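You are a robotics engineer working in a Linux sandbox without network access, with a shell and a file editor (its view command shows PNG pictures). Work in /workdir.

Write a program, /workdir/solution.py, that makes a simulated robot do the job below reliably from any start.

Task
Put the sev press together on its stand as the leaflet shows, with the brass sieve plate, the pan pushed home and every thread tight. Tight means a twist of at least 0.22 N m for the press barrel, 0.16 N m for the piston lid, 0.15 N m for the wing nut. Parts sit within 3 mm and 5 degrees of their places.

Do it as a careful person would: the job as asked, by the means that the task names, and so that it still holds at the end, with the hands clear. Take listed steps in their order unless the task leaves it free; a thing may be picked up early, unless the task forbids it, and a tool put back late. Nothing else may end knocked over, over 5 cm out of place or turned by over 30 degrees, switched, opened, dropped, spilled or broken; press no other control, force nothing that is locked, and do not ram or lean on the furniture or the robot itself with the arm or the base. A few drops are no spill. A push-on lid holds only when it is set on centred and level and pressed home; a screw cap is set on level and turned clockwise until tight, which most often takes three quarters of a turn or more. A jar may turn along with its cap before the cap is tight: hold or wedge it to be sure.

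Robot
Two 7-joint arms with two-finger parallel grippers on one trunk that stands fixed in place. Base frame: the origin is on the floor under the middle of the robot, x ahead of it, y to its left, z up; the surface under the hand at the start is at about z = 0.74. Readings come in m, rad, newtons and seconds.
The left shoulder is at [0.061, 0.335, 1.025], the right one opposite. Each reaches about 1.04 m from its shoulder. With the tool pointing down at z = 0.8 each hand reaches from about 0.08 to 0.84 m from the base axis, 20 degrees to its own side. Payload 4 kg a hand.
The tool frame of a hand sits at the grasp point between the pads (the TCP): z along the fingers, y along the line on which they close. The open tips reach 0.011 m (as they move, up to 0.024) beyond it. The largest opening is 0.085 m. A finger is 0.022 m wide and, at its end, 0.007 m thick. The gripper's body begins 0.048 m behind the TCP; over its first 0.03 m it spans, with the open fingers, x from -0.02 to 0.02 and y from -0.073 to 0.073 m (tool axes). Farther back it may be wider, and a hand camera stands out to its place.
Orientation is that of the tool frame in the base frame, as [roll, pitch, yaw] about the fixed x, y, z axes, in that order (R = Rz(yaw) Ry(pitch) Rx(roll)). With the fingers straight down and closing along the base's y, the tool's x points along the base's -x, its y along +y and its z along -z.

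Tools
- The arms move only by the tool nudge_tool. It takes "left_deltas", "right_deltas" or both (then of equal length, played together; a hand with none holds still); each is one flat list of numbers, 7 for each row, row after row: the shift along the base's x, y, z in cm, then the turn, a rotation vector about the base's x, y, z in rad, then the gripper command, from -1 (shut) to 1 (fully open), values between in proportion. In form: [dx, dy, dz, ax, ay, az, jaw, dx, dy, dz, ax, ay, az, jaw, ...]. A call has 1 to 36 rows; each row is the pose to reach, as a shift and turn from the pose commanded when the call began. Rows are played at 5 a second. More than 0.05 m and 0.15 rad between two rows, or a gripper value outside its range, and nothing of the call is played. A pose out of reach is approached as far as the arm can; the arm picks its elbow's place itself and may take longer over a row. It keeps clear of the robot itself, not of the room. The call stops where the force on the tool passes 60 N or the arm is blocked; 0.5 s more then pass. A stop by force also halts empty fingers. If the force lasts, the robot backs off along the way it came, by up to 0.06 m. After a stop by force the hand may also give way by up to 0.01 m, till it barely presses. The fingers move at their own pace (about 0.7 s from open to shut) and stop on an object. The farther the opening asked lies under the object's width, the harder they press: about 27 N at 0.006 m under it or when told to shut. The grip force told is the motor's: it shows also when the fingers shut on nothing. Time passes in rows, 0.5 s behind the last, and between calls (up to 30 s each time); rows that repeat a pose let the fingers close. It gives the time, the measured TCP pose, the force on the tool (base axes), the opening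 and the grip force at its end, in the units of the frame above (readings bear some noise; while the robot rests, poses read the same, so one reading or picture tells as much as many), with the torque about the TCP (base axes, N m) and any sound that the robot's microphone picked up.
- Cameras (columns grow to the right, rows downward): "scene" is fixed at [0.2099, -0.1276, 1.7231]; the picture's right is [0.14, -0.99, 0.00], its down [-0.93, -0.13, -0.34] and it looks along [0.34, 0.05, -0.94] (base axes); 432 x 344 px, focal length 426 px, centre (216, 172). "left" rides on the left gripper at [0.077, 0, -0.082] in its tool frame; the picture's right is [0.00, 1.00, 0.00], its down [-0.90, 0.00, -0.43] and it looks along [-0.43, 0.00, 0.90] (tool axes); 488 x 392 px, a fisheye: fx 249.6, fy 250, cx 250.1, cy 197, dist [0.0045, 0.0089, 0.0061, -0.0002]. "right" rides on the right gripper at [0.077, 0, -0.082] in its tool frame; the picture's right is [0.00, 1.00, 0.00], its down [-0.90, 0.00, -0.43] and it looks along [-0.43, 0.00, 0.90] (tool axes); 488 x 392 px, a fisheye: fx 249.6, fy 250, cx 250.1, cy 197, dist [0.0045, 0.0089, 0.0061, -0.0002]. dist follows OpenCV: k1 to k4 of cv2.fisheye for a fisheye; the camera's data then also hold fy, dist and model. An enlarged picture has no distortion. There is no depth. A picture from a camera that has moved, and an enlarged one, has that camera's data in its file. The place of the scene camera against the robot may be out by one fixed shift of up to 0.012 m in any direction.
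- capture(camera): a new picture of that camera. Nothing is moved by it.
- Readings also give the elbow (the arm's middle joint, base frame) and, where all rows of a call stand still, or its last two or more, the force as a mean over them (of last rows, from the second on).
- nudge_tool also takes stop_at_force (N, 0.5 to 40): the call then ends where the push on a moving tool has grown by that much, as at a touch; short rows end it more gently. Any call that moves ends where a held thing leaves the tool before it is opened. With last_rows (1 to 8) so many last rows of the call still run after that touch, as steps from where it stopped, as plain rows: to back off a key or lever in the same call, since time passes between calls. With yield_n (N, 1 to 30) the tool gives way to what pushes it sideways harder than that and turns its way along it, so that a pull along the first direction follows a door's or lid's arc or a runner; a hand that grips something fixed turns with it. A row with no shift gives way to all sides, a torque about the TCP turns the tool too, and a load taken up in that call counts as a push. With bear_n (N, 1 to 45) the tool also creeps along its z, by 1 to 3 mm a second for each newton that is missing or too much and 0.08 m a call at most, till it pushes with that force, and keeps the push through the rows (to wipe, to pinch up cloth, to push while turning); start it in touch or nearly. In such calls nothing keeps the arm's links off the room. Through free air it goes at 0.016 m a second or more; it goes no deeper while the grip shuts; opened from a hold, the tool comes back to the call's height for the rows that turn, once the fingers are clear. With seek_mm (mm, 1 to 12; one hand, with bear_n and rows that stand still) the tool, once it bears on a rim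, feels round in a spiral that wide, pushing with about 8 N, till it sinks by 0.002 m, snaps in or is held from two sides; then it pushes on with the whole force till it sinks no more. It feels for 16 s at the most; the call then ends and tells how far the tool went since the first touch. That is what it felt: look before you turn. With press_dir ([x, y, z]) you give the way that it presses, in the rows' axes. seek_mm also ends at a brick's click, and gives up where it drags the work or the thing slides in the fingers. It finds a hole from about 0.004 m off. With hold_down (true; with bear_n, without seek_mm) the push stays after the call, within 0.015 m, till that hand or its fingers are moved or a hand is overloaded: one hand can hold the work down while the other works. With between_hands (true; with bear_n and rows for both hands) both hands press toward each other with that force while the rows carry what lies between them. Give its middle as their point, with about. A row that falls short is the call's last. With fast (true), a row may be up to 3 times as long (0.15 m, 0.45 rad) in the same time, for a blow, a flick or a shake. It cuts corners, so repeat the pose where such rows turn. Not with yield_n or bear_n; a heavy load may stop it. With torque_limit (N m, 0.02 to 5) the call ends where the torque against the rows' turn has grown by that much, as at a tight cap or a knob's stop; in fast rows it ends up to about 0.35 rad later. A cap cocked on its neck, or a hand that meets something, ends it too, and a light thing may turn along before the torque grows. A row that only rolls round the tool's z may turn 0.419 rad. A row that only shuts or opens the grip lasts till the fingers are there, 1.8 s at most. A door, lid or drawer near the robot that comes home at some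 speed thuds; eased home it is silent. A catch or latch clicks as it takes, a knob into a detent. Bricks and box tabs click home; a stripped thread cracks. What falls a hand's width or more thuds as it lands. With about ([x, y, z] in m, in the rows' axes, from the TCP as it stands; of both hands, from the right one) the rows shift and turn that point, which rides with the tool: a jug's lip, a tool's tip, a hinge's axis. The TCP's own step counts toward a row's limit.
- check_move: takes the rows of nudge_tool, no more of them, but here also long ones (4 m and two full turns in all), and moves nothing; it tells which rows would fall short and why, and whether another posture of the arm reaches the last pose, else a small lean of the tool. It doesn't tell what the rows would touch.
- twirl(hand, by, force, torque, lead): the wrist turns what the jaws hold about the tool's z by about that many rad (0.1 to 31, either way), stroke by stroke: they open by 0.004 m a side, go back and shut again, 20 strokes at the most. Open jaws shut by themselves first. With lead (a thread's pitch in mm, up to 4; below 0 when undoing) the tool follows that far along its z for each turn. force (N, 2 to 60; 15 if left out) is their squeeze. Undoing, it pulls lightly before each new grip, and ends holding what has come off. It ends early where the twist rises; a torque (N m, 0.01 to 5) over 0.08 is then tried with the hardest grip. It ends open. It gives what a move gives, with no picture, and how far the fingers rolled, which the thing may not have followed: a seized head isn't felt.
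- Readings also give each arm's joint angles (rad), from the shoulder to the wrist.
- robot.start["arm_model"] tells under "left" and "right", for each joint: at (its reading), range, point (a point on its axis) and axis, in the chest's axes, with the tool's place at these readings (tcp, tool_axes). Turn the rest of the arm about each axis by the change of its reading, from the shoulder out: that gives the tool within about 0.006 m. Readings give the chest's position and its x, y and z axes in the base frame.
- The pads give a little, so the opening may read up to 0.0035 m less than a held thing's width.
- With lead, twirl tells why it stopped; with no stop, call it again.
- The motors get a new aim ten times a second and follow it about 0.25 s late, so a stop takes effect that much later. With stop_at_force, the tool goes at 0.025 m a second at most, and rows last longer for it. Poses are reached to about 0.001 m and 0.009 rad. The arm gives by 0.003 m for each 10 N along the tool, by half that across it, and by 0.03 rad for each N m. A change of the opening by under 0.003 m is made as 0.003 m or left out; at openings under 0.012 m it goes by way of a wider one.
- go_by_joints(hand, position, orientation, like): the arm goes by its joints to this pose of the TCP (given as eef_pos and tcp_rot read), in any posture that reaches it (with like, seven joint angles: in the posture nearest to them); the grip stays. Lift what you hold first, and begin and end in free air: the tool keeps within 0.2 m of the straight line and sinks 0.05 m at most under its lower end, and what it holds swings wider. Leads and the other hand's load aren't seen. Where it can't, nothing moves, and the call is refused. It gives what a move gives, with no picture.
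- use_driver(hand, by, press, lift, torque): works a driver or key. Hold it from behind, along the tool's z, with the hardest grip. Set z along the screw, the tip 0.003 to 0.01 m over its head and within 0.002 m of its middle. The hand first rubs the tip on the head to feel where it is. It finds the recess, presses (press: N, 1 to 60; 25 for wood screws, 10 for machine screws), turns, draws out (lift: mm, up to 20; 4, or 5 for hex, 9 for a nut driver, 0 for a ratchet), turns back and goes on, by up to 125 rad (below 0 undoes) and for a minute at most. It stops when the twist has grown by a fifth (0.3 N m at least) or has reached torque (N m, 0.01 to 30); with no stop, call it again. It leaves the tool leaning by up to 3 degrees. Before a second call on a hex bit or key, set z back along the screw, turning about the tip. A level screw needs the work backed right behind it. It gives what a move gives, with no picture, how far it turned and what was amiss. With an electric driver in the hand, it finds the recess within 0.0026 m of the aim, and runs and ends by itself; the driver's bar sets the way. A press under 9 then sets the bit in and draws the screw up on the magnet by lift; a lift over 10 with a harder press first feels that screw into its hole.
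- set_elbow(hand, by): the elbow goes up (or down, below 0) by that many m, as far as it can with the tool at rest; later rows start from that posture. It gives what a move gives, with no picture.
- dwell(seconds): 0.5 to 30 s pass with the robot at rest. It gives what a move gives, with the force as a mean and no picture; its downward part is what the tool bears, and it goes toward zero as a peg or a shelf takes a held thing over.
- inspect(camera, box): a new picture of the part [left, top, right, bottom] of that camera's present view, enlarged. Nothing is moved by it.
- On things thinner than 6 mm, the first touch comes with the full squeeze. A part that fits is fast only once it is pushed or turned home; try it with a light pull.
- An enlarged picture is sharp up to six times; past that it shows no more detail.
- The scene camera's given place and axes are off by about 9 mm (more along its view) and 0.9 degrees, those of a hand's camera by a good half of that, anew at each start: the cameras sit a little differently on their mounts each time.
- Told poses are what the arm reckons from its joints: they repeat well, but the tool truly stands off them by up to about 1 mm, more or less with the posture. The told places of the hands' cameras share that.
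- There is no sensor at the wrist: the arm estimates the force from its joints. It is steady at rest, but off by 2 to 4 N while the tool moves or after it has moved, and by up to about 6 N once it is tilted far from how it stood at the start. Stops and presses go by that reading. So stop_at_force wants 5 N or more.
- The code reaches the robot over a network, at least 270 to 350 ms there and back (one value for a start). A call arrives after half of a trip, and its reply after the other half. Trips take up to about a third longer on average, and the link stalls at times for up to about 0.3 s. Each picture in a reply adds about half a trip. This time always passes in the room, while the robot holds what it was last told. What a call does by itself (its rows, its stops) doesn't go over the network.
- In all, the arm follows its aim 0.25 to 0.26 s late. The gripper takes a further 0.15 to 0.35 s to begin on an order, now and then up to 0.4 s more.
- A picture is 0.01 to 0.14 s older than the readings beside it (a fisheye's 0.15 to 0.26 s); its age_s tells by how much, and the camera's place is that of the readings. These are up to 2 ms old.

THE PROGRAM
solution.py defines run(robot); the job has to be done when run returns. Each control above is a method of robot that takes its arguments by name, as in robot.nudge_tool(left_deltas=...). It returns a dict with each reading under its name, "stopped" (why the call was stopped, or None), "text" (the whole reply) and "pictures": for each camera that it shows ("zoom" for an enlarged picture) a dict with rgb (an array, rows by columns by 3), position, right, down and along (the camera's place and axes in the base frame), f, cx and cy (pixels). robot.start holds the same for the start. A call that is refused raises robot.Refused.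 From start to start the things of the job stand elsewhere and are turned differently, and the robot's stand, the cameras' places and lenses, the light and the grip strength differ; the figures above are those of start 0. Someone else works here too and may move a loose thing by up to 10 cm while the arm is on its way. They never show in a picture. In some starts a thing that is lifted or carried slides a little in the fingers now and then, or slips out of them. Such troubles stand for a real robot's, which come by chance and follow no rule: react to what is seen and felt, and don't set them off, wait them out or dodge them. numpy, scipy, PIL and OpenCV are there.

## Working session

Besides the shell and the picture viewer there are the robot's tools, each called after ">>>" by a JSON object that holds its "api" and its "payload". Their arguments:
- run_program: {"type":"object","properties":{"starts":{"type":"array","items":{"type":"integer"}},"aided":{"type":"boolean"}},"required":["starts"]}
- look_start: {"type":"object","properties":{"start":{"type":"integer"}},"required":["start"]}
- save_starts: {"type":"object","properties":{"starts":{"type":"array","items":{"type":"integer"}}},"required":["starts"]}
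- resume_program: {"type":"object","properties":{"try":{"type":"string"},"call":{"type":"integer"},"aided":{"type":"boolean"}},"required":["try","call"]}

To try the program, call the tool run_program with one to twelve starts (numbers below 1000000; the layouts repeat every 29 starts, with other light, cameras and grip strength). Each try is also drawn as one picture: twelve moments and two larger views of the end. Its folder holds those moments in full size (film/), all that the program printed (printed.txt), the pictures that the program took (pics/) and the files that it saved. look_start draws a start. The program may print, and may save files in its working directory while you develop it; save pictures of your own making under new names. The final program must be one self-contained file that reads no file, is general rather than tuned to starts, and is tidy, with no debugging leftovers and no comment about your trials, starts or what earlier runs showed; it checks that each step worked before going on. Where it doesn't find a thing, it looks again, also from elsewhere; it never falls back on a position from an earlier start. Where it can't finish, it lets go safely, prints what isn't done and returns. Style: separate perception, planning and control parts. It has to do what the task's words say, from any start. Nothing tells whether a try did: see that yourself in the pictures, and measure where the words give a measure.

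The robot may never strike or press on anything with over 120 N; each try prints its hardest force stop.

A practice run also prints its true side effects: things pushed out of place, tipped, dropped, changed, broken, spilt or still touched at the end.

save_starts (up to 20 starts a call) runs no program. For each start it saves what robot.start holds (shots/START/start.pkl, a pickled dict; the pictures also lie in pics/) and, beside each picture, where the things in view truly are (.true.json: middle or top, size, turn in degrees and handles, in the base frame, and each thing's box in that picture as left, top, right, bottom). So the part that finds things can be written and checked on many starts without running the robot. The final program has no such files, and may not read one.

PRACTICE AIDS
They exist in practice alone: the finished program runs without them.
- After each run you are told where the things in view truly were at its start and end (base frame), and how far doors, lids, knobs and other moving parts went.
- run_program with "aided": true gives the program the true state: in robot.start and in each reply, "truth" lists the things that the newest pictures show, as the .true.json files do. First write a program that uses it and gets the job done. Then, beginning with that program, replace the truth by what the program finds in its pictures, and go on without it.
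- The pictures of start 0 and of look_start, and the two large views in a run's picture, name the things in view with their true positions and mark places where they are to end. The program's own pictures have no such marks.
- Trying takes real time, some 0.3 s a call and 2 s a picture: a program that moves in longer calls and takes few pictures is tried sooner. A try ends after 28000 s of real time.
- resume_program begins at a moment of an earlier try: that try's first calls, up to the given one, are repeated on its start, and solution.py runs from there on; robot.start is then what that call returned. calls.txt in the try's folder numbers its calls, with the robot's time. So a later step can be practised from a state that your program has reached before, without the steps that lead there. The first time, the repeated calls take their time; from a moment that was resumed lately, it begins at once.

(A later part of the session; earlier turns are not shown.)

```bash
cd /workdir && cat src/f_job.py
```

```text
# ======================================================================================
# The job
# ======================================================================================

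class Handling(Bench):
    """Taking things, carrying them and setting them down."""

    def pick(self, thing, move):
        """Takes a thing; gives False, with the hand still empty, if things round it have moved."""
        arm, grasp = move.arm, move.grasp
        self.go(arm, move.source @ grasp.tool @ shift(z=-APPROACH), move.opening)
        for stray in self.strays(arm.picture(), thing):
            before = stray.centre
            self.locate(stray)
            if np.linalg.norm(stray.centre - before) > 0.004:
                return False
        self.go(arm, move.source @ grasp.tool @ shift(z=-APPROACH))
        view, others = arm.picture(thing.centre, thing.shape.radius + 0.01), self.bodies(thing)
        source = refine(thing.shape, move.source, [view], (2.5, 1.5, 1.2), others, STILL)
        dbg('hover', thing.name, agreement(thing.shape, source, [view], others) / thing.match, source, move.source, views=[view], items=[(thing.shape, source)] + others)
        if agreement(thing.shape, source, [view], others) < 0.6 * thing.match:
            return False
        tool = source @ grasp.tool
        self.misses.append(tool)
        if grasp.gentle:
            arm.set_jaw(grasp.width + 0.003)
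        if grasp.press:
            tool = self.touch_floor(arm, tool, grasp)
        elif arm.feel(tool):
            raise Trouble(f"the hand met something on its way to the {thing.name}")
        if grasp.rough:
            arm.set_jaw(0)
        if not (arm.gripping if grasp.rough else arm.grip(grasp.width, grasp.gentle)):
            raise Trouble(f"the fingers did not get hold of the {thing.name}")
        self.misses.pop()
        dbg('grip', arm.opening, grasp.width, arm.reading('contact_force'))
        off = apply(inverse(tool), arm.pose[:3, 3])
        arm.held, arm.grasp, arm.in_hand = thing, grasp, shift(-off[0], 0, -off[2]) @ inverse(tool) @ source
        self.overviews = []
        arm.slide(shift(z=0.03) @ arm.pose, 0.006)
        return True

    @staticmethod
    def touch_floor(arm, tool, grasp):
        """Levels the fingers and lowers them so that their tips will bear on the floor as they shut."""
        tool = turn(swing(tool[:3, 1], tool[:3, 1] * [1, 1, 0]), apply(tool, tip_reach(grasp.width) * Z)) @ tool
        swing_out = tip_reach(grasp.width) - tip_reach(arm.opening)
        arm.slide(tool @ shift(z=-0.03))
        if arm.feel(tool @ shift(z=-0.001)) or arm.feel(tool @ shift(z=swing_out + 0.007), 5.0, 0.0007):
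            arm.send([arm.pose @ shift(z=grasp.press - swing_out)])
        dbg('floor', apply(inverse(tool), arm.pose[:3, 3]))
        if apply(inverse(tool), arm.pose[:3, 3])[2] < -0.002:
            raise Trouble("the fingertips landed on something")
        return tool

    def check_hold(self, arm, point=None, radius=0.0):
        """Looks how the thing sits in the fingers; gives the view, which takes in a ball round a
        point if one is given."""
        thing = arm.held
        if not arm.gripping:
            raise Trouble(f"the {thing.name} has slipped out")
        if point is None:
            point, radius = apply(arm.pose @ arm.in_hand, thing.shape.centre), thing.shape.radius + 0.015
        view = arm.picture(point, radius)
        pose = held_pose(thing.shape, view.tool @ arm.in_hand, view, self.bodies())
        dbg('in hand', thing.name, pose, view.tool @ arm.in_hand, views=[view], items=[(thing.shape, pose)] + self.bodies())
        arm.in_hand = inverse(view.tool) @ pose
        return view

    def release(self, arm):
        thing, arm.held = arm.held, None
        thing.pose = arm.pose @ arm.in_hand
        arm.set_jaw(arm.opening + (0.008 if thing.name == "pan" else 0.016))
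        self.back_off(arm, min(APPROACH, thing.shape.radius))

    @staticmethod
    def back_off(arm, distance=APPROACH):
        arm.send(straight(arm.pose, arm.pose @ shift(z=-distance), 0.008))

    def set_down(self, arm, way):
        thing = arm.held
        above = way[0] @ inverse(arm.in_hand)
        lowest = min(shape.lowest(pose) for shape, pose in carried(arm.load[1:], above))
        self.go(arm, shift(z=max(TABLE + 0.02 - lowest, 0)) @ above)
        if not arm.grasp.rough:
            self.check_hold(arm)
        goal = shift(z=-0.0005) @ way[-1] @ inverse(arm.in_hand)
        for force in (5.0, 7.0):
            if arm.gripping and arm.pose[2, 3] > goal[2, 3] + 0.003:
                arm.feel(goal, force, 0.001)
        dbg('set down', (arm.pose @ arm.in_hand)[:3, 3] - way[-1][:3, 3], arm.reply['stopped'])
        self.release(arm)
        thing.pose = rested(thing, thing.pose)

    def make_room(self, thing, seat_blocked):
        """Puts aside the thing that cannot be taken, or else a loose part that is in the way. If there
        is none, the pinches that have missed get another chance."""
        focus = apply(self.stand.pose, 0.12 * X * (thing.name == "pan")) if seat_blocked else thing.centre
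        loose = [part for part in self.things.values() if part.name in PINCHES and not part.fitted
                 and np.linalg.norm((part.centre - focus)[:2]) < 0.15 and not (seat_blocked and part is thing)]
        for part in sorted(loose, key=lambda part: np.linalg.norm(part.centre - focus)):
            self.locate(part)
            move = Planner(part, self.room(part)).move(part.pose, ASIDE)
            if move:
                print(f"Putting the {part.name} aside.")
                if self.pick(part, move):
                    self.set_down(move.arm, move.way)
                    self.locate(part)
                return
        self.misses.clear()
        raise Trouble(f"the {thing.name} cannot be taken to its place")

    def fetch(self, thing, ways):
        """Ends with the located thing in a hand, held so that it can go along one of its ways."""
        for _ in range(7):
            planner = Planner(thing, self.room(thing), ways())
            move, stops = planner.next_move()
            dbg('plan', thing.name, stops, move)
            if move is None:
                self.make_room(thing, not planner.seat_in_reach())
            elif self.pick(thing, move):
                if not stops:
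                    return move
                self.set_down(move.arm, move.way)
            self.locate(thing)
        raise Trouble(f"the {thing.name} could not be taken")

    def landing(self, part, pose):
        """Where a part that is lost at a pose most likely comes down: on its seat, or on the table."""
        seat = SEATS.get(part.name)
        if seat and (self.things[seat.base].fitted or seat.base == "stand"):
            place = apply(self.things[seat.base].pose, seat.stop * MM * Z)
            if np.linalg.norm(pose[:2, 3] - place[:2]) < 0.02:
                return pose_of(laid_flat(part, pose)[:3, :3], place)
        return shift(z=TABLE + 0.005 - part.shape.lowest(pose)) @ pose

    def put_back(self, arm):
        """Sets what the hand still holds on a free spot."""
        arm.send(straight(arm.pose, shift(z=0.03) @ arm.pose, 0.005), stop_at_force=15)
        if arm.gripping:
            arm.held.pose = rested(arm.held, arm.pose @ arm.in_hand)
            way = Planner(arm.held, self.room(arm.held)).delivery(arm, arm.grasp, ASIDE)[1]
            if way is None:
                raise Trouble(f"there is no free spot for the {arm.held.name}")
            self.set_down(arm, way)

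    def let_go(self):
        """After trouble: sets down what the hand holds, if need be right below, and takes the hand away."""
        arm = self.active
        if arm.held and arm.gripping:
            try:
                self.put_back(arm)
            except Trouble as trouble:
                print(f"Trouble: {trouble}.")
            if not arm.held:
                return
        if arm.held and arm.gripping:
            arm.feel(shift(z=TABLE - arm.pose[2, 3]) @ arm.pose, 6.0)
        if arm.held:
            arm.held.pose, arm.held = self.landing(arm.held, arm.pose @ arm.in_hand), None
        if arm.gripping:
            arm.set_jaw(arm.opening + 0.012)
        self.back_off(arm)

    def stroke(self, strokes, opening, without=(), prices=0.0):
        """Brings the hand that suits best to the start of one of the strokes; gives both."""
        best = self.room(*without).best_stroke(strokes, opening, prices)
        if best is None:
            raise Trouble("no hand can get there")
        arm, stroke = best
        self.go(arm, stroke[0], opening)
        return arm, stroke


THREAD_PITCH = 0.002
TIGHTENING = (0.45, 0.28)
NUT_TIGHTENING = 0.55
ORDER = ("pan", "cup", "sieve plate", "barrel", "lid", "crank", "wing nut")


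class Job(Handling):
    """The leaflet's steps. Each part is brought to its seat, made fast there and checked."""

    drawn = False

    def draw_stand_near(self):
        """Slides the stand a little toward the robot if its top is at the edge of the arms' reach;
        farther only if it is beyond."""
        stand = self.stand
        self.review()
        for _ in range(4):
            step = stand_shift(stand, self.arms, self.bodies(stand, *self.fitted()), -0.001 if self.drawn else 0.012)
            if not step.any():
                return
            strokes, prices = drags(stand.pose, step)
            arm, (_, start, end) = self.stroke(strokes, 0.036, [stand, *self.fitted()], prices)
            if arm.feel(start) or not arm.grip(0.0177):
                raise Trouble("the fingers did not get hold of the stand")
            self.drawn = True
            arm.feel(shift(z=0.002) @ end, 35.0, 0.002)
            self.move_press(shift(*(arm.pose[:3, 3] - start[:3, 3]) * [1, 1, 0]))
            dbg('drag', step, arm.pose[:3, 3] - start[:3, 3], arm.reading('contact_force'), arm.reply['stopped'])
            arm.set_jaw(0.036)
            self.back_off(arm)
            self.review()

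    def move_press(self, motion):
        """Notes that the stand has moved, with all that is fitted on it."""
        for thing in (self.stand, *self.fitted()):
            thing.pose = motion @ thing.pose

    def seat_of(self, part, fast):
        """The pose of a part that is set on its seat, or made fast there."""
        if part.name == "pan":
            return self.stand.pose @ PAN_HOME @ shift(0 if fast else 0.01)
        seat = SEATS[part.name]
        return self.things[seat.base].pose @ shift(z=MM * (seat.final if fast else seat.stop))

    def misfit(self, part):
        """How the part lies to its final place: the offset, in that place's axes, and the tilt."""
        pose = inverse(self.seat_of(part, True)) @ part.pose
        return pose[:3, 3], angle_between(pose[:3, 2], Z)

    def is_set_on(self, part):
        if part.pose is None:
            return False
        (x, y, z), tilt = self.misfit(part)
        if part.name == "pan":
            return -0.004 < x < 0.03 and abs(y) < 0.004 and abs(z) < 0.005 and tilt < 0.08
        seat = SEATS[part.name]
        return np.hypot(x, y) < 0.004 and -0.004 < z < MM * (seat.stop - seat.final + 3) and tilt < 0.16

    def is_home(self, part):
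        offset, tilt = self.misfit(part)
        dbg('misfit', part.name, offset, np.degrees(tilt))
        across, along = (0.0028, 0.004) if part.name == "pan" else (0.0035, 0.0025)
        return np.hypot(*offset[:2]) < across and abs(offset[2]) < along and tilt < 0.07

    def is_seen_home(self, part):
        expected = part.pose
        for _ in range(3):
            if self.confirm(part) and self.is_home(part):
                return True
            part.pose = expected
        return False

    def slide_pan_in(self, pan):
        move = self.fetch(pan, lambda: pan_ways(pan.shape, self.stand.pose, self.bodies(pan, self.stand)))
        arm = move.arm
        self.go(arm, move.way[0] @ inverse(arm.in_hand))
        for aside in (0, 0.001, -0.001):
            view = self.check_hold(arm, apply(move.way[0], -0.03 * X), 0.1)
            offset = self.base_shift(self.stand, view, arm) + aside * self.stand.pose[:3, 1] + abs(aside) * Z
            passed = []
            for tool in shift(*offset) @ move.way @ inverse(arm.in_hand):
                if arm.feel(tool, 12.0):
                    break
                passed.append(tool)
            else:
                arm.feel(shift(z=-0.004) @ arm.pose, 5.0, 0.0007)
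                return self.release(arm)
            dbg('seek', 'pan caught', len(passed), apply(inverse(tool), arm.pose[:3, 3]), arm.reading('contact_force') @ self.stand.pose[:3, :3])
            for tool in passed[::-1]:
                arm.feel(tool, 20.0, 0.004)
        raise Trouble("the pan catches on the stand")

    def push_pan_home(self, pan):
        arm, (above, start, home) = self.stroke(pushes(self.seat_of(pan, True)), 0.0, [pan])
        inward = unit(home[:3, 3] - start[:3, 3])
        if arm.feel(start):
            raise Trouble("the fingers met something in front of the pan")
        touched = arm.feel(shift(*0.006 * inward) @ home, 8.0, 0.001)
        short = (home[:3, 3] - arm.pose[:3, 3]) @ inward
        dbg('push', touched, short)
        arm.slide(shift(*-0.008 * inward) @ arm.pose)
        arm.slide(above)
        pan.pose = self.seat_of(pan, True)
        if not touched or short > 0.003:
            raise Trouble("the pan did not come to its stop")

    def base_shift(self, base, view, arm):
        """How far a view from the hand shows the part below it off from where it was last seen."""
        others = self.bodies(base) + carried(arm.load[1:], view.tool)
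        shape = Shape(spindle_prisms(), 1.0) if base.name == "lid" else base.shape
        pose = refine(shape, base.pose, [view], (2.5, 1.5, 1, 1), others, STILL)
        score = agreement(shape, pose, [view], others)
        dbg('base', base.name, score / base.match, share_in_sight((shape, pose), view, others), pose, base.pose, views=[view], items=[(shape, pose)] + others)
        if 0 < score < 0.25 * base.match and share_in_sight((shape, pose), view, others) > 0.3:
            raise Trouble(f"the {base.name} is not where it was")
        return pose[:3, 3] - base.pose[:3, 3]

    def seat_ways(self, part):
        ways = ways_down(SEATS[part.name], self.things[SEATS[part.name].base].pose)
        if part.name == "crank" and Planner(part, self.room(part), along_lugs(ways, self.stand.pose)).seat_in_reach():
            return along_lugs(ways, self.stand.pose)
        return ways

    def beside(self, arm, above):
        """A clear place near the one above a seat, where the press does not stand behind the held part."""
        inward = heading(arm.kinematics.shoulder - above[:3, 3])
        tools = [shift(*(0.07 * level(inward + angle) + rise * Z)) @ above @ inverse(arm.in_hand)
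                 for rise in (0.015, 0.05) for angle in (0, 0.8, -0.8)]
        return max(tools, key=lambda tool: (arm.kinematics.slack(tool) > 0,
                                            clearance(carried(arm.load, tool), self.obstacles(arm), 0.012)))

    def lower_onto_seat(self, part):
        base = self.things[SEATS[part.name].base]
        move = self.fetch(part, lambda: self.seat_ways(part))
        arm, (above, seated) = move.arm, move.way
        for spin in (0, 0, 0.04, -0.04):
            self.go(arm, self.beside(arm, above))
            self.check_hold(arm)
            goal = above @ turn(Z * spin)
            if not part.folds:
                held = arm.pose @ arm.in_hand
                goal[:3, :3] = (turn(swing(held[:3, 2], goal[:3, 2])) @ held)[:3, :3]
            tool = goal @ inverse(arm.in_hand)
            if arm.kinematics.slack(tool) < -0.004:
                raise Trouble(f"the {part.name} has turned in the fingers")
            self.go(arm, tool)
            view = arm.picture(above[:3, 3], min(0.065, 2 * part.shape.radius))
            tool = shift(*self.base_shift(base, view, arm)) @ tool
            arm.slide(tool)
            if self.descend(arm, seated):
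                return self.release(arm)
            arm.slide(tool, 0.005)
        raise Trouble(f"the {part.name} does not go onto its seat")

    @staticmethod
    def descend(arm, seated):
        """Lowers the held part until it touches; tells whether it has come down to its seat, and
        near where that was seen."""
        def height():
            return (arm.pose @ arm.in_hand)[2, 3] - seated[2, 3]

        start = arm.pose
        touched = arm.feel(shift(z=-height() - 0.014) @ start, 6.0, 0.001)
        dbg('descend', height(), arm.reading('contact_force'), arm.reply['stopped'])
        if not touched:
            raise Trouble(f"the {arm.held.name} met nothing where its seat should be")
        if height() > 0.0022 and arm.gripping:
            arm.seek()
            dbg('seek', height(), (arm.pose - start)[:2, 3])
        if not arm.gripping:
            raise Trouble(f"the {arm.held.name} has slipped out")
        return height() <= 0.0022 and np.linalg.norm((arm.pose - start)[:2, 3]) < 0.003

    def press_plate(self, plate):
        """Presses the plate down with the fingertips, which also tells whether it lies flat."""
        plate.pose = self.seat_of(plate, True)
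        top = plate.shape.high[2]
        arm, (_, down) = self.stroke(plunges(plate.pose, top, 0.0, 0.035, (0, 0.15, -0.15)), 0.0, [plate])
        arm.feel(down @ shift(z=0.006), 7.0, 0.001)
        depth = apply(inverse(down), arm.pose[:3, 3])[2]
        dbg('plate depth', depth)
        self.back_off(arm, 0.035)
        if depth > 0.004:
            plate.pose = None
        if not -0.0025 < depth < 0.004:
            raise Trouble("the sieve plate does not lie flat in the cup")

    def screw(self, part, height, width):
        """Screws the barrel or the lid down, gripping it at a height. The hand creeps up as it
        works, so it is set back on that height for each turn. Past the thread's end the fingers
        slip at their hardest grip, and less torque is asked with each turn."""
        arm, (_, down) = self.stroke(plunges(part.pose, height, width, 0.03), width + 0.018)
        travel = max(self.misfit(part)[0][2], 0.0)
        turns, tight = 0.0, False
        while not tight and turns < travel / THREAD_PITCH + 5:
            roll = turn(Z * heading((inverse(down) @ arm.pose)[:, 0]))
            tool = down @ shift(z=min(travel, THREAD_PITCH * turns)) @ roll
            dbg('creep', apply(inverse(tool), arm.pose[:3, 3]), arm.opening)
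            if arm.opening < width + 0.004:
                arm.set_jaw(width + 0.012)
            if arm.feel(tool) and arm.pose[2, 3] > tool[2, 3] + 0.004:
                raise Trouble(f"the hand met something on its way to the {part.name}")
            torque = float(np.interp(turns - travel / THREAD_PITCH, (0.5, 3.0), TIGHTENING))
            turned, tight = arm.twirl(2 * np.pi, torque, THREAD_PITCH / MM)
            dbg('twirl', turned, torque, tight, arm.reply['stopped'], arm.reply.get('strokes'))
            turns += max(turned / (2 * np.pi), 0.3)
        self.back_off(arm)
        part.pose = self.seat_of(part, True)
        if not tight:
            raise Trouble(f"the {part.name} does not get tight")

    def find_square(self, lid):
        top, views = apply(lid.pose, 0.063 * Z), []
        for _ in range(3):
            views.append(self.look(top, 0.02, views, distance=0.16, at=lid))
        lid.pose = lid.pose @ turn(Z * square_turn(lid.pose, views))
        dbg('square', lid.pose, views=views, items=[lid.body])

    def wind_nut(self, nut):
        """Screws the nut down by half turns. The pads take its hub, with the wings between them."""
        width, wide = 0.0152, 0.05
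        upright = shift(*self.things["lid"].pose[:2, 3], nut.pose[2, 3]) @ turn(Z * heading(nut.pose[:, 0]))
        arm, (_, tool) = self.stroke(plunges(upright, 0.005, width, 0.015)[::6], wide)
        if arm.feel(tool):
            raise Trouble("the hand met something on its way to the wing nut")
        idle, roll, tight = arm.resting_twist(), arm.kinematics.roll, False
        for _ in range(18):
            if roll(tool) > 1.0:
                tool = arm.spin(tool, -np.pi)[0]
            if not arm.grip(width):
                raise Trouble("the fingers did not get hold of the wing nut")
            tool, stopped = arm.spin(tool, 1.6 - roll(tool), 0.07, 0.001, torque_limit=0.35)
            dbg('wind', stopped, arm.twist, arm.opening)
            if stopped:
                tool, tight = arm.tighten(tool, NUT_TIGHTENING, idle)
            arm.set_jaw(wide)
            if tight:
                break
        self.back_off(arm, 0.025)
        wings_lag = 0.4
        nut.pose = shift(*self.seat_of(nut, True)[:3, 3]) @ turn(Z * (heading(tool[:, 0]) + wings_lag))
        if not tight:
            raise Trouble("the wing nut does not get tight")

    def make_fast(self, part):
        if part.name == "pan":
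            self.push_pan_home(part)
        elif part.name == "sieve plate":
            self.press_plate(part)
        elif part.name == "barrel":
            self.screw(part, 0.04, 0.05)
        elif part.name == "lid":
            self.screw(part, 0.0145, 0.0594)
        elif part.name == "wing nut":
            self.wind_nut(part)
        if part.name in ("pan", "barrel", "lid", "wing nut") and not self.is_seen_home(part):
            raise Trouble(f"the {part.name} is not to be seen in its place")
        if part.name == "cup" and not self.is_home(part):
            raise Trouble("the cup is not home")

    def install(self, part):
        if part.name in ("pan", "cup"):
            self.attempt(self.draw_stand_near, tries=2)
        by_touch = part.name == "sieve plate"
        if not (by_touch and self.is_set_on(part)):
            try:
                self.locate(part)
            finally:
                if part.pose is None:
                    part.pose = self.seat_of(part, False)
        if not self.is_set_on(part):
            if part.name == "crank":
                self.find_square(self.things["lid"])
            if part.name == "pan":
                self.slide_pan_in(part)
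            else:
                self.lower_onto_seat(part)
            dbg.save(self, part.name + ' on')
            if not by_touch and not (self.confirm(part) and self.is_set_on(part)):
                raise Trouble(f"the {part.name} does not sit on its seat")
        self.make_fast(part)
        part.pose = shift(*(self.seat_of(part, True) - part.pose)[:3, 3] / 2) @ part.pose
        part.fitted = True

    def set_upright(self, part, lean):
        """Takes the leaning press by its top (the barrel's rim, the stud or the nut on it) and
        brings it upright."""
        lid, crank, nut = (self.things[name] for name in ("lid", "crank", "wing nut"))
        height, width, bearer = 0.069, 0.05, self.stand
        if part is lid:
            height, width, bearer = 0.074, 0.01, nut if self.is_set_on(nut) else lid
        top = apply(part.pose, height * Z)
        aside = shift(*(apply(lean, top) - top))
        place = shift(*top) @ turn(Z * heading(bearer.pose[:, 0]))
        strokes = [[aside @ above, aside @ down, down] for above, down in plunges(place, 0.0, width, 0.025)[::6]]
        arm, (_, leaning, upright) = self.stroke(strokes, width + 0.03, [part, *(part is lid) * (crank, nut)])
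        if arm.feel(leaning):
            raise Trouble("the hand met something on its way to the top of the press")
        arm.set_jaw(width - 0.01)
        arm.feel(upright, 15.0, 0.001)
        arm.set_jaw(width + 0.03)
        self.back_off(arm, 0.025)

    def review(self):
        """Finds the stand again, and sees to it that the press stands upright in it."""
        before = self.stand.pose
        try:
            self.locate(self.stand)
            motion = self.stand.pose @ inverse(before)
        finally:
            self.stand.pose = before
        self.move_press(motion)
        barrel, lid = self.things["barrel"], self.things["lid"]
        if not barrel.fitted:
            return
        parts = [barrel, lid] if lid.fitted or self.is_set_on(lid) else [barrel]
        middle = apply(barrel.pose, 0.057 * Z)
        for _ in range(3):
            views = []
            for _ in range(2):
                views.append(self.look(middle, 0.075, views, distance=0.27, slant=0.7, at=parts[-1]))
            lean = press_lean(self.stand.pose, [part.body for part in parts], views)
            dbg('lean', np.degrees(angle_between(lean[:3, 2], Z)), views=views, items=[(parts[-1].shape, lean @ parts[-1].pose)])
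            if angle_between(lean[:3, 2], Z) < 0.025:
                return
            print("Setting the press upright.")
            self.set_upright(parts[-1], lean)
        raise Trouble("the press leans")

    def check_all(self):
        """Looks at the finished press; a part that is no longer home counts as not fitted."""
        self.review()
        for name in ("pan", "crank", "wing nut"):
            part = self.things[name]
            part.fitted = self.is_seen_home(part)

    def attempt(self, step, *arguments, tries):
        """Does a step, letting go and starting it again after trouble; tells whether it got done."""
        for count in range(tries):
            try:
                if count and step == self.install and self.things["cup"].fitted:
                    self.review()
                step(*arguments)
                return True
            except Exception as trouble:
                print(f"Trouble: {trouble}.")
                dbg.fault(trouble)
                dbg.save(self, 'trouble')
            try:
                self.let_go()
            except Exception as trouble:
                print(f"Trouble while letting go: {trouble}.")
                dbg.fault(trouble)
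        return False

    def fitted(self):
        return [self.things[name] for name in ORDER if self.things[name].fitted]

    def missing(self):
        return [self.things[name] for name in ORDER if not self.things[name].fitted]

    def assemble(self):
        """Tells whether all parts got fitted and passed the last check."""
        for _ in range(2):
            for part in self.missing():
                if not self.attempt(self.install, part, tries=24):
                    return False
                dbg.save(self, part.name)
            if self.attempt(self.check_all, tries=3) and not self.missing():
                return True
        return False

    def work(self):
        done = False
        if self.stand.pose is not None or self.attempt(self.take_stock, tries=2):
            dbg.save(self, 'stock')
            done = self.assemble()
        self.attempt(lambda: self.go(self.active, self.active.rest), tries=1)
        names = [part.name for part in self.missing()] or ["the last check"]
        print("The press is assembled." if done else f"Not done: {', '.join(names)}.")


def run(robot):
    Job(robot).work()
```

```bash
cd /workdir && cat src/e_bench.py && cat src/c_reach.py && cat off.py x/dev.py x/r1.py x/r6.py
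```

```text
UNSEEN = (Shape([box((330, 950), (-620, 520), (0, 85), PAPER)], 30.0), shift(z=TABLE))
CALIBRATION_VIEWS = ((0.24, 0.6, -2.2), (0.3, 0.1, -1.1), (0.23, 0.55, 0.0), (0.21, 0.1, 1.1),
                     (0.24, 0.6, 2.2), (0.32, 0.7, 1.5))


class Bench:
    """The things on the table as they were last seen, and the arms that go round and look at them."""

    def __init__(self, robot):
        self.arms = [Arm(robot, side) for side in ("left", "right")]
        self.things = {thing.name: thing for thing in press_things()}
        self.stand = self.things["stand"]
        self.boards = [self.things["large board"], self.things["small board"]]
        self.active = self.arms[0]
        self.overviews = []
        self.seen = {}
        self.misses = []
        self.edge = None

    @property
    def area(self):
        return (self.edge, -0.6), (0.92, 0.48)

    def bodies(self, *without):
        without += tuple(arm.held for arm in self.arms)
        return [thing.body for thing in self.things.values() if thing.pose is not None and thing not in without]

    def room(self, *without):
        floors = [thing for thing in self.things.values() if thing.fitted or thing in (self.stand, *self.boards)]
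        return Surroundings(self.arms, [thing.body for thing in floors if thing not in without],
                            self.bodies(*without, *floors), self.edge, self.misses)

    def obstacles(self, arm):
        hands = [(hand_shape(WIDEST), other.rest) for other in self.arms if other is not arm]
        unseen = [UNSEEN] if any(thing.pose is None for thing in self.things.values()) else []
        return self.bodies() + hands + unseen

    def way_to(self, arm, goal, margins=(0.02, 0.007)):
        """A clear path to a pose, direct or by way of the arm's rest, with the best margin; or None."""
        for margin, stops in itertools.product(margins, ([goal], [arm.rest, goal])):
            legs = []
            for start, end in itertools.pairwise([arm.pose, *stops]):
                if all(leg is not None for leg in legs):
                    legs.append(route(arm.kinematics, start, end, arm.load, self.obstacles(arm), margin))
            if legs[-1] is not None:
                return np.concatenate(legs)
        return None

    def go(self, arm, goal, opening=None, path=None):
        """Brings a hand to a pose by a clear way, the other hand to its rest first. Down among the
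        things it goes gently, as one of them may have been moved."""
        if arm is not self.active:
            self.go(self.active, self.active.rest)
            self.active = arm
        if opening is not None and opening != arm.jaw:
            sweep = [(hand_shape(width), arm.pose) for width in np.linspace(arm.opening, opening, 4)]
            if clearance(sweep, self.obstacles(arm)) < 0.005:
                self.go(arm, arm.rest)
            arm.set_jaw(opening)
        if np.allclose(goal, arm.pose, atol=0.001):
            return
        if path is None:
            path = self.way_to(arm, goal)
        if path is None:
            raise Trouble(f"there is no clear way for the {arm.side} arm")
        high = [k for k, pose in enumerate(path) if clearance(carried(arm.load, pose), [], floor=TABLE + 0.07) > 0]
        swift = max(high, default=-1) + 1
        arm.follow(path[:swift])
        arm.follow(path[swift:], stop_at_force=15)

    def look(self, point, radius, views=(), arms=None, distance=0.23, slant=0.5, roll=None, at=None):
        """An enlarged view of a point, from another side than the given views, unhidden if it can be."""
        options = []
        for arm in arms or self.arms:
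            eyes = [view.eye for view in views]
            for cost, pose in viewpoints(arm.kinematics, arm.pose, point, distance, slant, eyes):
                cost += 0.5 * (arm is not self.active)
                if roll is not None:
                    cost += 2 * abs(arm.kinematics.roll(pose) - roll * arm.kinematics.outward)
                options.append((cost, arm, pose))
        clear = []
        for cost, arm, pose in sorted(options, key=lambda option: option[0]):
            if len(clear) < 12 and clearance(arm.kinematics.limb(arm.load, pose), self.obstacles(arm)) > 0.022:
                hidden = hidden_share(apply(pose, MOUNT[:3, 3]), point, radius / 3, self.bodies(at)) if at else 0
                clear.append((cost + 2 * hidden, arm, pose))
        for margin, (_, arm, pose) in itertools.product((0.02, 0.007), sorted(clear, key=lambda option: option[0])):
            path = self.way_to(arm, pose, [margin])
            if path is not None:
                self.go(arm, pose, path=path)
                return arm.picture(point, radius)
        raise Trouble("there is no place to look from")

    def survey(self):
        """Takes pictures of the whole table from above."""
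        self.overviews = []
        for arm in sorted(self.arms, key=lambda arm: arm is not self.active):
            outward = arm.kinematics.outward
            for x, y in ((0.56, 0.315 * outward - 0.045), (0.53, 0.02 * outward)):
                self.go(arm, shift(x, y, TABLE + 0.3) @ turn(-Z * outward * np.pi / 2) @ DOWN)
                self.overviews.append(arm.picture())

    def calibrate(self, arm, middle):
        """Finds how the camera sits on the hand, from views of the stand and of the finger pads."""
        views = [self.look(middle, 0.105, arms=[arm], distance=distance, slant=slant, roll=roll)
                 for distance, slant, roll in CALIBRATION_VIEWS]
        pads = []
        for opening, radius in ((0.06, 0.05), (0.02, 0.035)):
            arm.set_jaw(opening)
            view = arm.picture(apply(arm.pose, 0.005 * Z), radius)
            view.blockers = []
            pads.append((view, Shape(pad_prisms(arm.opening), 1.5), view.tool))
        arm.set_jaw(WIDEST)
        return fit_camera(self.stand, views, middle, arm.camera, pads)

    def take_stock(self):
        """Calibrates the cameras and finds everything on the table."""
        for arm in self.arms:
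            arm.unwind(arm.rest)
        leaflet = self.things["leaflet"]
        for _ in range(3):
            self.survey()
            self.edge = front_edge(self.overviews)
            leaflet.pose = find_leaflet(leaflet.shape, self.overviews)[1]
            guesses = sightings(self.stand, self.overviews, self.area)
            fits = [self.calibrate(arm, apply(guess, self.stand.shape.centre))
                    for guess in guesses[:1] for arm in self.arms[::-1]]
            if fits and min(score for score, _ in fits) >= self.stand.match:
                break
        else:
            raise Trouble("the stand was not found")
        self.stand.pose = fits[-1][1]
        leaflet.pose = find_leaflet(leaflet.shape, self.overviews)[1]
        for board in self.boards:
            taken = [other.centre for other in self.boards if other.pose is not None]
            guesses = [apply(guess, board.shape.centre) for guess in sightings(board, self.overviews, self.area)]
            guesses = [guess for guess in guesses if all(np.linalg.norm(guess - centre) > 0.18 for centre in taken)]
            if not guesses:
                raise Trouble(f"the {board.name} was not found")
            pose = max((recognise(board, self.overviews, guess) for guess in guesses[:2]), key=lambda fit: fit[0])[1]
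            board.pose = max(board.twins(pose), key=lambda twin: twin[0, 0])
        for thing in self.things.values():
            if thing.pose is None:
                self.find(thing)
        for board in self.boards:
            near = [view for thing, views in self.seen.items() for view in views
                    if np.linalg.norm(thing.centre - board.centre) < 0.2]
            board.pose = polish(board, self.overviews + near, board.pose, self.bodies(board), (3, 2, 1.5))[1]
            board.pose[2, 3] = TABLE

    def is_under_ring(self, pose):
        return self.stand.pose is not None and np.linalg.norm((pose - self.stand.pose)[:2, 3]) < 0.035

    def examine(self, thing, middle, expected=None):
        """Looks at a place from two sides for a thing; gives (agreement, pose, views)."""
        others, views = self.bodies(thing), []
        for _ in range(2):
            views.append(self.look(middle, thing.shape.radius + 0.024, views, at=thing))
            score, pose = 0.0, None
            if expected is not None:
                score, pose = polish(thing, views, expected, others, (5, 3.5, 2.5, 1.5, 1.2))
            on_press = pose is not None and self.is_under_ring(pose)
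            if not (on_press and (score > 0.8 * thing.match or middle[2] > TABLE + 0.06)):
                other = recognise(thing, views, middle, others)
                if pose is None or other[0] > score + 0.04 * (score > thing.match):
                    score, pose = other
            if score < 0.45 * thing.match:
                break
            if score > 0.6 * thing.match:
                middle = apply(pose, thing.shape.centre)
        dbg('examine', thing.name, score, pose, expected, views=views, items=[(thing.shape, pose)] + others)
        return score, pose, views

    def confirm(self, thing):
        """Looks at a thing where it should be and notes its pose; tells whether it is there."""
        if thing.pose is None:
            return False
        score, pose, views = self.examine(thing, thing.centre, thing.pose)
        there = score >= (0.7 if self.is_under_ring(pose) else 0.8) * thing.match
        if there:
            self.accept(thing, pose, views)
        return there

    def locate(self, thing):
        """Makes sure of a thing's pose, searching the table if it is not where it was."""
        if not self.confirm(thing):
            print(f"Looking for the {thing.name}.")
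            thing.pose, self.overviews = None, []
            self.find(thing)

    def find(self, thing):
        """Looks for a thing at the places where the overviews may show it, then in new overviews."""
        best = (0.0, None, None)
        for attempt in range(2):
            if attempt or not self.overviews:
                self.survey()
            taken = self.bodies(thing, self.stand, *self.boards)
            guesses = [guess for guess in sightings(thing, self.overviews, self.area, self.bodies(thing, *self.boards))
                       if not overlaps((thing.shape, guess), taken)]
            for guess in guesses[:5]:
                best = max(best, self.examine(thing, apply(guess, thing.shape.centre)), key=lambda fit: fit[0])
                if best[0] >= thing.match:
                    break
            if best[0] >= 0.85 * thing.match:
                return self.accept(thing, *best[1:])
        raise Trouble(f"the {thing.name} was not found")

    def accept(self, thing, pose, views):
        if thing.name == "barrel":
            if abs(knurl_balance(pose, views)) < 0.7:
                views = views + [self.look(apply(pose, thing.shape.centre), 0.05, views, slant=0.9, at=thing)]
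            if knurl_balance(pose, views) < 0:
                pose = pose @ turn(X * np.pi, thing.shape.centre)
        if not thing.lift:
            pose = turn(swing(pose[:3, 2], Z), apply(pose, thing.shape.centre)) @ pose
        supports = [(board.shape.prisms, board.pose) for board in self.boards]
        if thing is not self.stand:
            supports.append((self.stand.shape.prisms[:1], self.stand.pose))
        thing.pose = settled(thing.shape, pose, supports)
        self.seen[thing] = views

    def strays(self, view, near):
        """The loose things round one thing that a view does not show where they should be."""
        strays = []
        for thing in self.things.values():
            if thing.lift and not thing.fitted and thing is not near and thing.pose is not None:
                others = self.bodies(thing)
                if np.linalg.norm(thing.centre - near.centre) < 0.2 and share_in_sight(thing.body, view, others) > 0.5:
                    score = agreement(*thing.body, [view], others, 1.5 * MM)
                    dbg('neighbour', thing.name, score / thing.match)
                    if score < 0.5 * thing.match:
                        strays.append(thing)
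        return strays


# ======================================================================================
# Planning
# ======================================================================================

ROOM = (-0.75, 0.53)
FOREARM = Shape([Prism(circle(82, sides=10), (-75, 260), BLACK)], 20.0)
DETOURS = ((0, 0), (0.09, 0), (0.13, 0), (0.09, 0.05), (0.17, 0), (0.13, 0.06), (0.24, 0), (0.17, 0.1),
           (0.24, 0.05), (0.24, 0.12), (0.24, 0.2), (0.3, 0.12), (0.3, 0.25), (0.05, 0), (0.05, 0.05))


class Kinematics:
    """An arm's posture for a tool pose, with the elbow at the top of its circle."""

    def __init__(self, model, chest):
        points = np.array(model["point"])
        self.shoulder = np.array([*points[0, :2], points[1, 2]]) + chest
        self.upper = np.linalg.norm(points[3] - points[1])
        self.fore = np.linalg.norm(points[5] - points[3])
        self.hand = np.linalg.norm(model["tcp"] - points[5])
        self.outward = np.sign(self.shoulder[1])
        self.barred = []

    def wrist(self, poses):
        return poses[..., :3, 3] - self.hand * poses[..., :3, 2]

    def posture(self, poses):
        """The elbow's place, the wrist's distance, and the forearm twist, wrist bend and roll."""
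        poses = np.asarray(poses)
        tool_x, tool_z = poses[..., :3, 0], poses[..., :3, 2]
        wrist = self.wrist(poses)
        span = np.linalg.norm(wrist - self.shoulder, axis=-1, keepdims=True)
        along = (wrist - self.shoulder) / span
        hinge = unit(np.cross(Z, along))
        foot = (self.upper ** 2 - self.fore ** 2 + span ** 2) / (2 * span)
        rise = np.sqrt(np.maximum(self.upper ** 2 - foot ** 2, 0))
        elbow = self.shoulder + foot * along + rise * np.cross(along, hinge)
        forearm = unit(wrist - elbow)
        pitch_axis = unit(np.cross(forearm, tool_z))
        twist = np.arctan2(np.sum(np.cross(hinge, pitch_axis) * forearm, -1), np.sum(hinge * pitch_axis, -1))
        bend = np.arccos(np.clip(np.sum(forearm * tool_z, -1), -1, 1))
        roll = np.arctan2(-np.sum(pitch_axis * tool_x, -1), np.sum(np.cross(tool_z, pitch_axis) * tool_x, -1))
        return elbow, span[..., 0], twist, bend, roll

    def forearm(self, pose):
        wrist = self.wrist(pose)
        return FOREARM, shift(*wrist) @ turn(swing(Z, self.posture(pose)[0] - wrist))

    def limb(self, load, pose):
        """What the tool carries and the forearm, as bodies."""
        return carried(load, pose) + [self.forearm(pose)]

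    def roll(self, poses):
        return self.posture(poses)[4]

    def slack(self, poses, any_roll=False):
        """How far the poses are inside the reach: in m, with 0.1 m for each rad of joint travel. The
        wrist keeps off the trunk, and off the places where the arm has fallen short."""
        _, span, twist, bend, roll = self.posture(poses)
        wrist = self.wrist(np.asarray(poses))
        angles = [2.3 - np.abs(twist), bend - 0.4, 1.92 - bend, 2.7 - np.abs(roll) * (not any_roll)]
        return np.min([self.upper + self.fore - 0.011 - span, span - 0.3, 0.1 * np.min(angles, axis=0),
                       wrist[..., 0] - 0.26 + np.maximum(self.outward * wrist[..., 1] - 0.1, 0),
                       *(np.linalg.norm(wrist - place, axis=-1) - 0.03 for place in self.barred)], axis=0)

    def joints(self, pose):
        elbow, span, twist, bend, roll = self.posture(pose)
        upper = elbow - self.shoulder
        ahead = unit((self.wrist(pose) - self.shoulder) * [1, 1, 0])
        crook = np.arccos((span ** 2 - self.upper ** 2 - self.fore ** 2) / (2 * self.upper * self.fore))
        angles = [-self.outward * heading(ahead), np.arctan2(upper @ ahead, upper[2]), 0.0, crook,
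                  self.outward * twist, bend, self.outward * roll]
        return [float(angle) for angle in angles]

    def blend(self, start, end):
        """Poses from start to end, rolling the way round that keeps the last joint off its stop."""
        tilt = swing(start[:3, 2], end[:3, 2])
        rest = inverse(turn(tilt) @ start) @ end
        spin = heading(rest[:3, 0])
        for _ in range(2):
            travel = np.linalg.norm(end[:3, 3] - start[:3, 3])
            count = int(max(travel / 0.03, np.hypot(spin, np.linalg.norm(tilt)) / 0.11)) + 1
            path = np.array([turn(tilt * t) @ start @ turn(Z * spin * t) for t in np.linspace(0, 1, count + 1)])
            path[:, :3, 3] = np.linspace(start[:3, 3], end[:3, 3], count + 1)
            rolls = self.roll(path)
            wraps = np.round((np.unwrap(rolls)[-1] - rolls[-1]) / (2 * np.pi))
            if not wraps:
                break
            spin -= 2 * np.pi * wraps
        return path[1:]


def straight(start, end, step=0.03):
    """Poses along the short way from start to end."""
    rotvec = rotvec_between(start, end)
    travel = end[:3, 3] - start[:3, 3]
    count = int(max(np.linalg.norm(travel) / step, np.linalg.norm(rotvec) / 0.11)) + 1
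    return np.array([shift(*(travel * t)) @ turn(rotvec * t, start[:3, 3]) @ start
                     for t in np.linspace(0, 1, count + 1)[1:]])


def clearance(moving, obstacles, limit=0.03, floor=TABLE):
    """The least distance of the moving bodies from the obstacles, the table and the room."""
    for shape, pose in moving:
        corners = apply(pose, shape.corners)
        limit = min(limit, corners[:, 2].min() - floor, ROOM[1] - corners[:, 1].max(),
                    corners[:, 1].min() - ROOM[0])
        for obstacle in obstacles:
            if limit > 0:
                limit = gap_between((shape, pose), obstacle, limit)
    return limit


def carried(load, pose):
    return [(shape, pose @ offset) for shape, offset in load]


def route(kinematics, start, goal, load, obstacles, margin):
    """A path for the tool and its load that is lifted and drawn in as far as needed to keep a margin
    from the obstacles, or None. Near its ends it may be as close to them as the ends are."""
    gaps = np.array([clearance(kinematics.limb(load, pose), obstacles) for pose in (start, goal)])
    if gaps[1] < 0:
        return None
    slack = min(0.0, *kinematics.slack([start, goal])) - 0.004
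    far = np.linalg.norm(goal[:2, 3] - start[:2, 3]) > 0.1 or np.linalg.norm(rotvec_between(start, goal)) > 0.6

    def via(pose, height, pull):
        rise = TABLE + height - min(shape.lowest(place) for shape, place in carried(load, pose))
        inward = unit((kinematics.shoulder - pose[:3, 3]) * [1, 1, 0])
        return shift(*(pull * inward + max(rise, 0) * Z)) @ pose

    detours = [(height, pull, pull) for height, pull in DETOURS if height or not far]
    detours += [(height, *pulls) for height, pull in DETOURS if pull for pulls in ((pull, 0), (0, pull))]
    for height, *pulls in detours:
        stops = [via(end, height, pull) for end, pull in zip((start, goal), pulls)]
        stops = [start] + [stop for stop, end in zip(stops, (start, goal)) if not np.allclose(stop, end)] + [goal]
        path = np.concatenate([kinematics.blend(a, b) for a, b in itertools.pairwise(stops)])
        if kinematics.slack(path).min() < slack:
            continue
        away = np.linalg.norm(path[:, None, :3, 3] - [start[:3, 3], goal[:3, 3]], axis=-1)
        needed = np.minimum(margin, (gaps - 0.3 * np.abs(gaps) - 0.001 + 6 * margin * away).min(axis=1))
        if all(clearance(kinematics.limb(load, pose), obstacles, margin + MM) >= least
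               for pose, least in zip(path, needed)):
            return path
    return None


@functools.lru_cache(maxsize=None)
def sight_lines():
    """Tool axes, and rays of the hand's camera that pass clear of the fingers, for viewing."""
    axes, rays, costs = [], [], []
    for azimuth, lean, bearing, aside in itertools.product(
            np.arange(24) * np.pi / 12, (0, 0.2, 0.4, -0.2), (0.05, 0.25, 0.42), (0, 0.35, -0.35)):
        axes.append(turn(Z * azimuth) @ DOWN @ turn(-Y * lean))
        rays.append(unit([-np.sin(bearing), np.sin(aside), np.cos(bearing)]))
        costs.append(0.5 * abs(lean) + 0.4 * abs(aside) + 0.3 * abs(bearing - 0.3))
    return np.array(axes), np.array(rays), np.array(costs)


def viewpoints(kinematics, start, point, distance, slant, eyes=()):
    """Reachable tool poses that view the point at about this slant and from a new side, best first."""
    poses, rays, costs = (values.copy() for values in sight_lines())
    sight = np.einsum("nij,nj->ni", poses[:, :3, :3], rays)
    poses[:, :3, 3] = point - distance * sight - poses[:, :3, :3] @ MOUNT[:3, 3]
    costs += 3 * np.abs(np.arccos(-sight[:, 2]) - slant)
    costs += np.linalg.norm(poses[:, :3, 3] - start[:3, 3], axis=1)
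    costs += 0.15 * np.abs(kinematics.roll(poses) - kinematics.roll(start))
    for eye in eyes:
        costs += 4 * np.maximum(0.85 - np.arccos(np.clip(sight @ unit(point - eye), -1, 1)), 0)
    order = [k for k in np.argsort(costs)]
    reachable = kinematics.slack(poses) > 0.005
    return [(costs[k], poses[k]) for k in order if reachable[k]]


from lib import *
exec(open('/workdir/x/dev.py').read())
class Dummy:
    Refused=KeyError
    def __init__(s,st): s.start=st['start']; s.r=dict(st['arms'][0]['reply']); s.r.update({k:v for k,v in st['arms'][1]['reply'].items() if k.startswith('right')})
    def dwell(s,**k): return s.r
def offline(path): return load(Dummy(pickle.load(open(path,'rb'))),path)[0]
import json
import glob
def oldview(job,d,n):
    calls=[int(l.split()[0]) for l in open(d+'/calls.txt') if l.split()[-1] in('inspect','capture')]
    pics=sorted((f for f in glob.glob(d+'/pics/*.json') if '/000_' not in f),key=lambda f:int(f.split('/')[-1].split('_')[0]))
    if len(calls)!=len(pics): print('count',len(calls),len(pics))
    f=pics[calls.index(n)]; p=json.load(open(f)); p['rgb']=cv2.imread(f[:-4]+'png')[...,::-1].copy()
    return lambda arm,opening=.07: View(p,job.arms[arm].camera,opening)
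import pickle,sys,time,os,traceback,builtins
np.set_printoptions(suppress=True,precision=4,linewidth=200)
LOG=open('log.txt','a',buffering=1)
def print(*a,**k):
    builtins.print(*a,**k); builtins.print('>>',*a,file=LOG)
NAMES={'stand':'press stand','large board':'cup and plate board','small board':'barrel board','leaflet':'press leaflet','pan':'catch pan','cup':'lugged cup','sieve plate':'brass sieve plate','slot plate':'steel slot plate','barrel':'press barrel','lid':'piston lid','crank':'crank','wing nut':'wing nut'}
class Spy:
    job=None
    def __init__(s,robot): s.robot=robot; s.start=robot.start; s.n=0; s.Refused=robot.Refused; s.truth={t['name']:t for t in robot.start.get('truth') or []}; dbg.spy=s; s.busy=set()
    def __getattr__(s,n):
        f=getattr(s.robot,n)
        if not callable(f): return f
        def g(**k):
            try: r=f(**k)
            finally: s.n+=1
            s.last=r
            if s.job:
                for a in s.job.arms:
                    if a.held: s.busy.add(NAMES[a.held.name])
            for t in r.get('truth') or []:
                o=s.truth.get(t['name']); s.truth[t['name']]=t
                if o and t['name'] not in s.busy and np.linalg.norm(np.subtract(o['centre'],t['centre']))>.006: dbg('MOVED',t['name'],np.subtract(t['centre'],o['centre']),'yaw',o['yaw'],t['yaw'],'tilt',o['tilt'],t['tilt'])
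                s.busy.discard(t['name'])
            return r
        return g
def save(job,name,**extra):
    spy=job.arms[0].robot
    st=dict(n=spy.n,edge=job.edge,active=job.arms.index(job.active),things={k:(t.pose,t.fitted) for k,t in job.things.items()},extra=extra,
        arms=[dict(cam=vars(a.camera),jaw=a.jaw,held=a.held and a.held.name,in_hand=a.in_hand,grasp=a.grasp and vars(a.grasp),reply={k:v for k,v in a.reply.items() if k not in('pictures','truth')}) for a in job.arms],
        start={k:v for k,v in spy.first.items() if k!='truth'})
    pickle.dump(st,open(f'{spy.n}.pkl','wb')); dbg('==',name,f'cpu {time.process_time():.0f} rss {__import__("resource").getrusage(0).ru_maxrss//1000}',f"clock {job.active.reply.get('clock')}")
def load(robot,path):
    st=pickle.load(open(path,'rb')); spy=Spy(robot); spy.start=spy.first=st['start']; spy.n=st['n']; job=spy.job=Job(spy)
    for k,(p,f) in st['things'].items(): job.things[k].pose,job.things[k].fitted=p,f
    for a,d in zip(job.arms,st['arms']):
        vars(a.camera).update(d['cam']); a.jaw=d['jaw']; a.held=d['held'] and job.things[d['held']]; a.in_hand=d['in_hand']; a.reply=d['reply']; a.grasp=d.get('grasp') and Grasp(**{k.replace('grounded','press'):v for k,v in d['grasp'].items()})
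    job.active=job.arms[st['active']]; job.edge=st.get('edge') or job.things['small board'].pose[0,3]-.385
    r=spy.dwell(seconds=.5)
    for a in job.arms: a.reply=r
    return job,st['extra']
def fresh(robot):
    spy=Spy(robot); spy.first=robot.start; spy.job=Job(spy); return spy.job
def draw(view,items,name,sc=1.5):
    im=cv2.resize(view.raw,None,fx=sc,fy=sc,interpolation=cv2.INTER_CUBIC)
    for k,(shape,pose) in enumerate(items[:1]):
        e=shape.seen_from(apply(inverse(pose),view.eye))
        e=e.take(view.sees(apply(pose,e.points),items[:k]+items[k+1:]))
        for u,o,c in zip((view.project(apply(pose,e.points))+0.5)*sc-0.5,e.outline,e.contour):
            cv2.circle(im,(int(u[0]*16),int(u[1]*16)),12,(255,0,255) if o else (0,200,255) if c else (255,60,0),-1,cv2.LINE_AA,4)
    cv2.imwrite(name+'.jpg',im[...,::-1])
def dbg(*a,views=(),items=()):
    out=[]; first=None; spy=dbg.spy; th=spy.job and next((spy.job.things[x] for x in a if isinstance(x,str) and x in spy.job.things),None)
    c=th.shape.centre if th else np.zeros(3)
    for x in a:
        if isinstance(x,np.ndarray) and x.shape==(4,4):
            if first is None:
                first=x; out.append(f'at{(apply(x,c)*1e3).round().astype(int)} tilt{np.degrees(angle_between(x[:3,2],Z)):.0f} yaw{np.degrees(heading(x[:,0])):.0f}')
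                t=th and spy.truth.get(NAMES[th.name])
                if t: out.append(f"err{((apply(x,c)-t['centre'])*1e3).round().astype(int)} T{t['tilt']},{t['yaw']:.0f}")
            else: out.append(f'd{((apply(first,c)-apply(x,c))*1e3).round(1)} {np.degrees(th.turn_between(first,x) if th else 0):.1f}deg')
        elif isinstance(x,np.ndarray): out.append(str((x*1e3).round(1) if np.abs(x).max()<.15 else x.round(2)))
        elif isinstance(x,Move):
            lean=lambda p:np.degrees(angle_between((p@x.grasp.tool)[:3,2],-Z)); out.append(f'{x.arm.side} c{x.cost:.1f} lean {lean(x.source):.0f}>{lean(x.way[0]):.0f} w{x.grasp.width*1e3:.0f} o{x.opening*1e3:.0f}')
        elif isinstance(x,(float,np.floating)): out.append(f'{x*1e3:.1f}mm' if abs(x)<.09 else f'{x:.2f}')
        elif x is not None: out.append(str(x)[:300 if a[0]=='seek' else 90])
    builtins.print(spy.n,*out,file=LOG)
    for k,v in enumerate(views): draw(v,list(items),f'v{spy.n}_{a[0].replace(" ","")}{k}')
dbg.save=save
dbg.fault=lambda t: isinstance(t,Trouble) or print('FAULT',traceback.format_exc())
def say(arm,tag=''):
    print(tag,'pos',(arm.pose[:3,3]*1e3).round(1),'F',arm.reading('contact_force'),'T',arm.reading('ft_torque'),'open',arm.opening,'|',arm.reply['stopped'])
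def run(robot):
    job=fresh(robot); job.work(); save(job,'end')
def run(robot):
    first=pickle.load(open('/workdir/shots/100/start.pkl','rb'))
    spy=Spy(robot); spy.start=spy.first=first; spy.n=208; job=spy.job=Job(spy)
    r=spy.dwell(seconds=.5)
    for a in job.arms: a.reply=r; a.jaw=a.opening
    for a in job.arms: a.set_jaw(WIDEST)
    find=job.find
    def f(t):
        if t.name in('pan','cup'):
            t.pose=job.seat_of(t,True)
            if t.name=='cup': t.pose=t.pose@turn(Z*np.pi/2)
            t.fitted=True
        else: find(t)
    job.find=f
    job.take_stock(); job.find=find
    save(job,'stock')
    job.attempt(job.install,job.things['sieve plate'],tries=3)
    save(job,'end')
def run(robot):
    job=fresh(robot); job.take_stock(); save(job,'stock')
    job.attempt(job.draw_stand_near,tries=2); save(job,'end')
```

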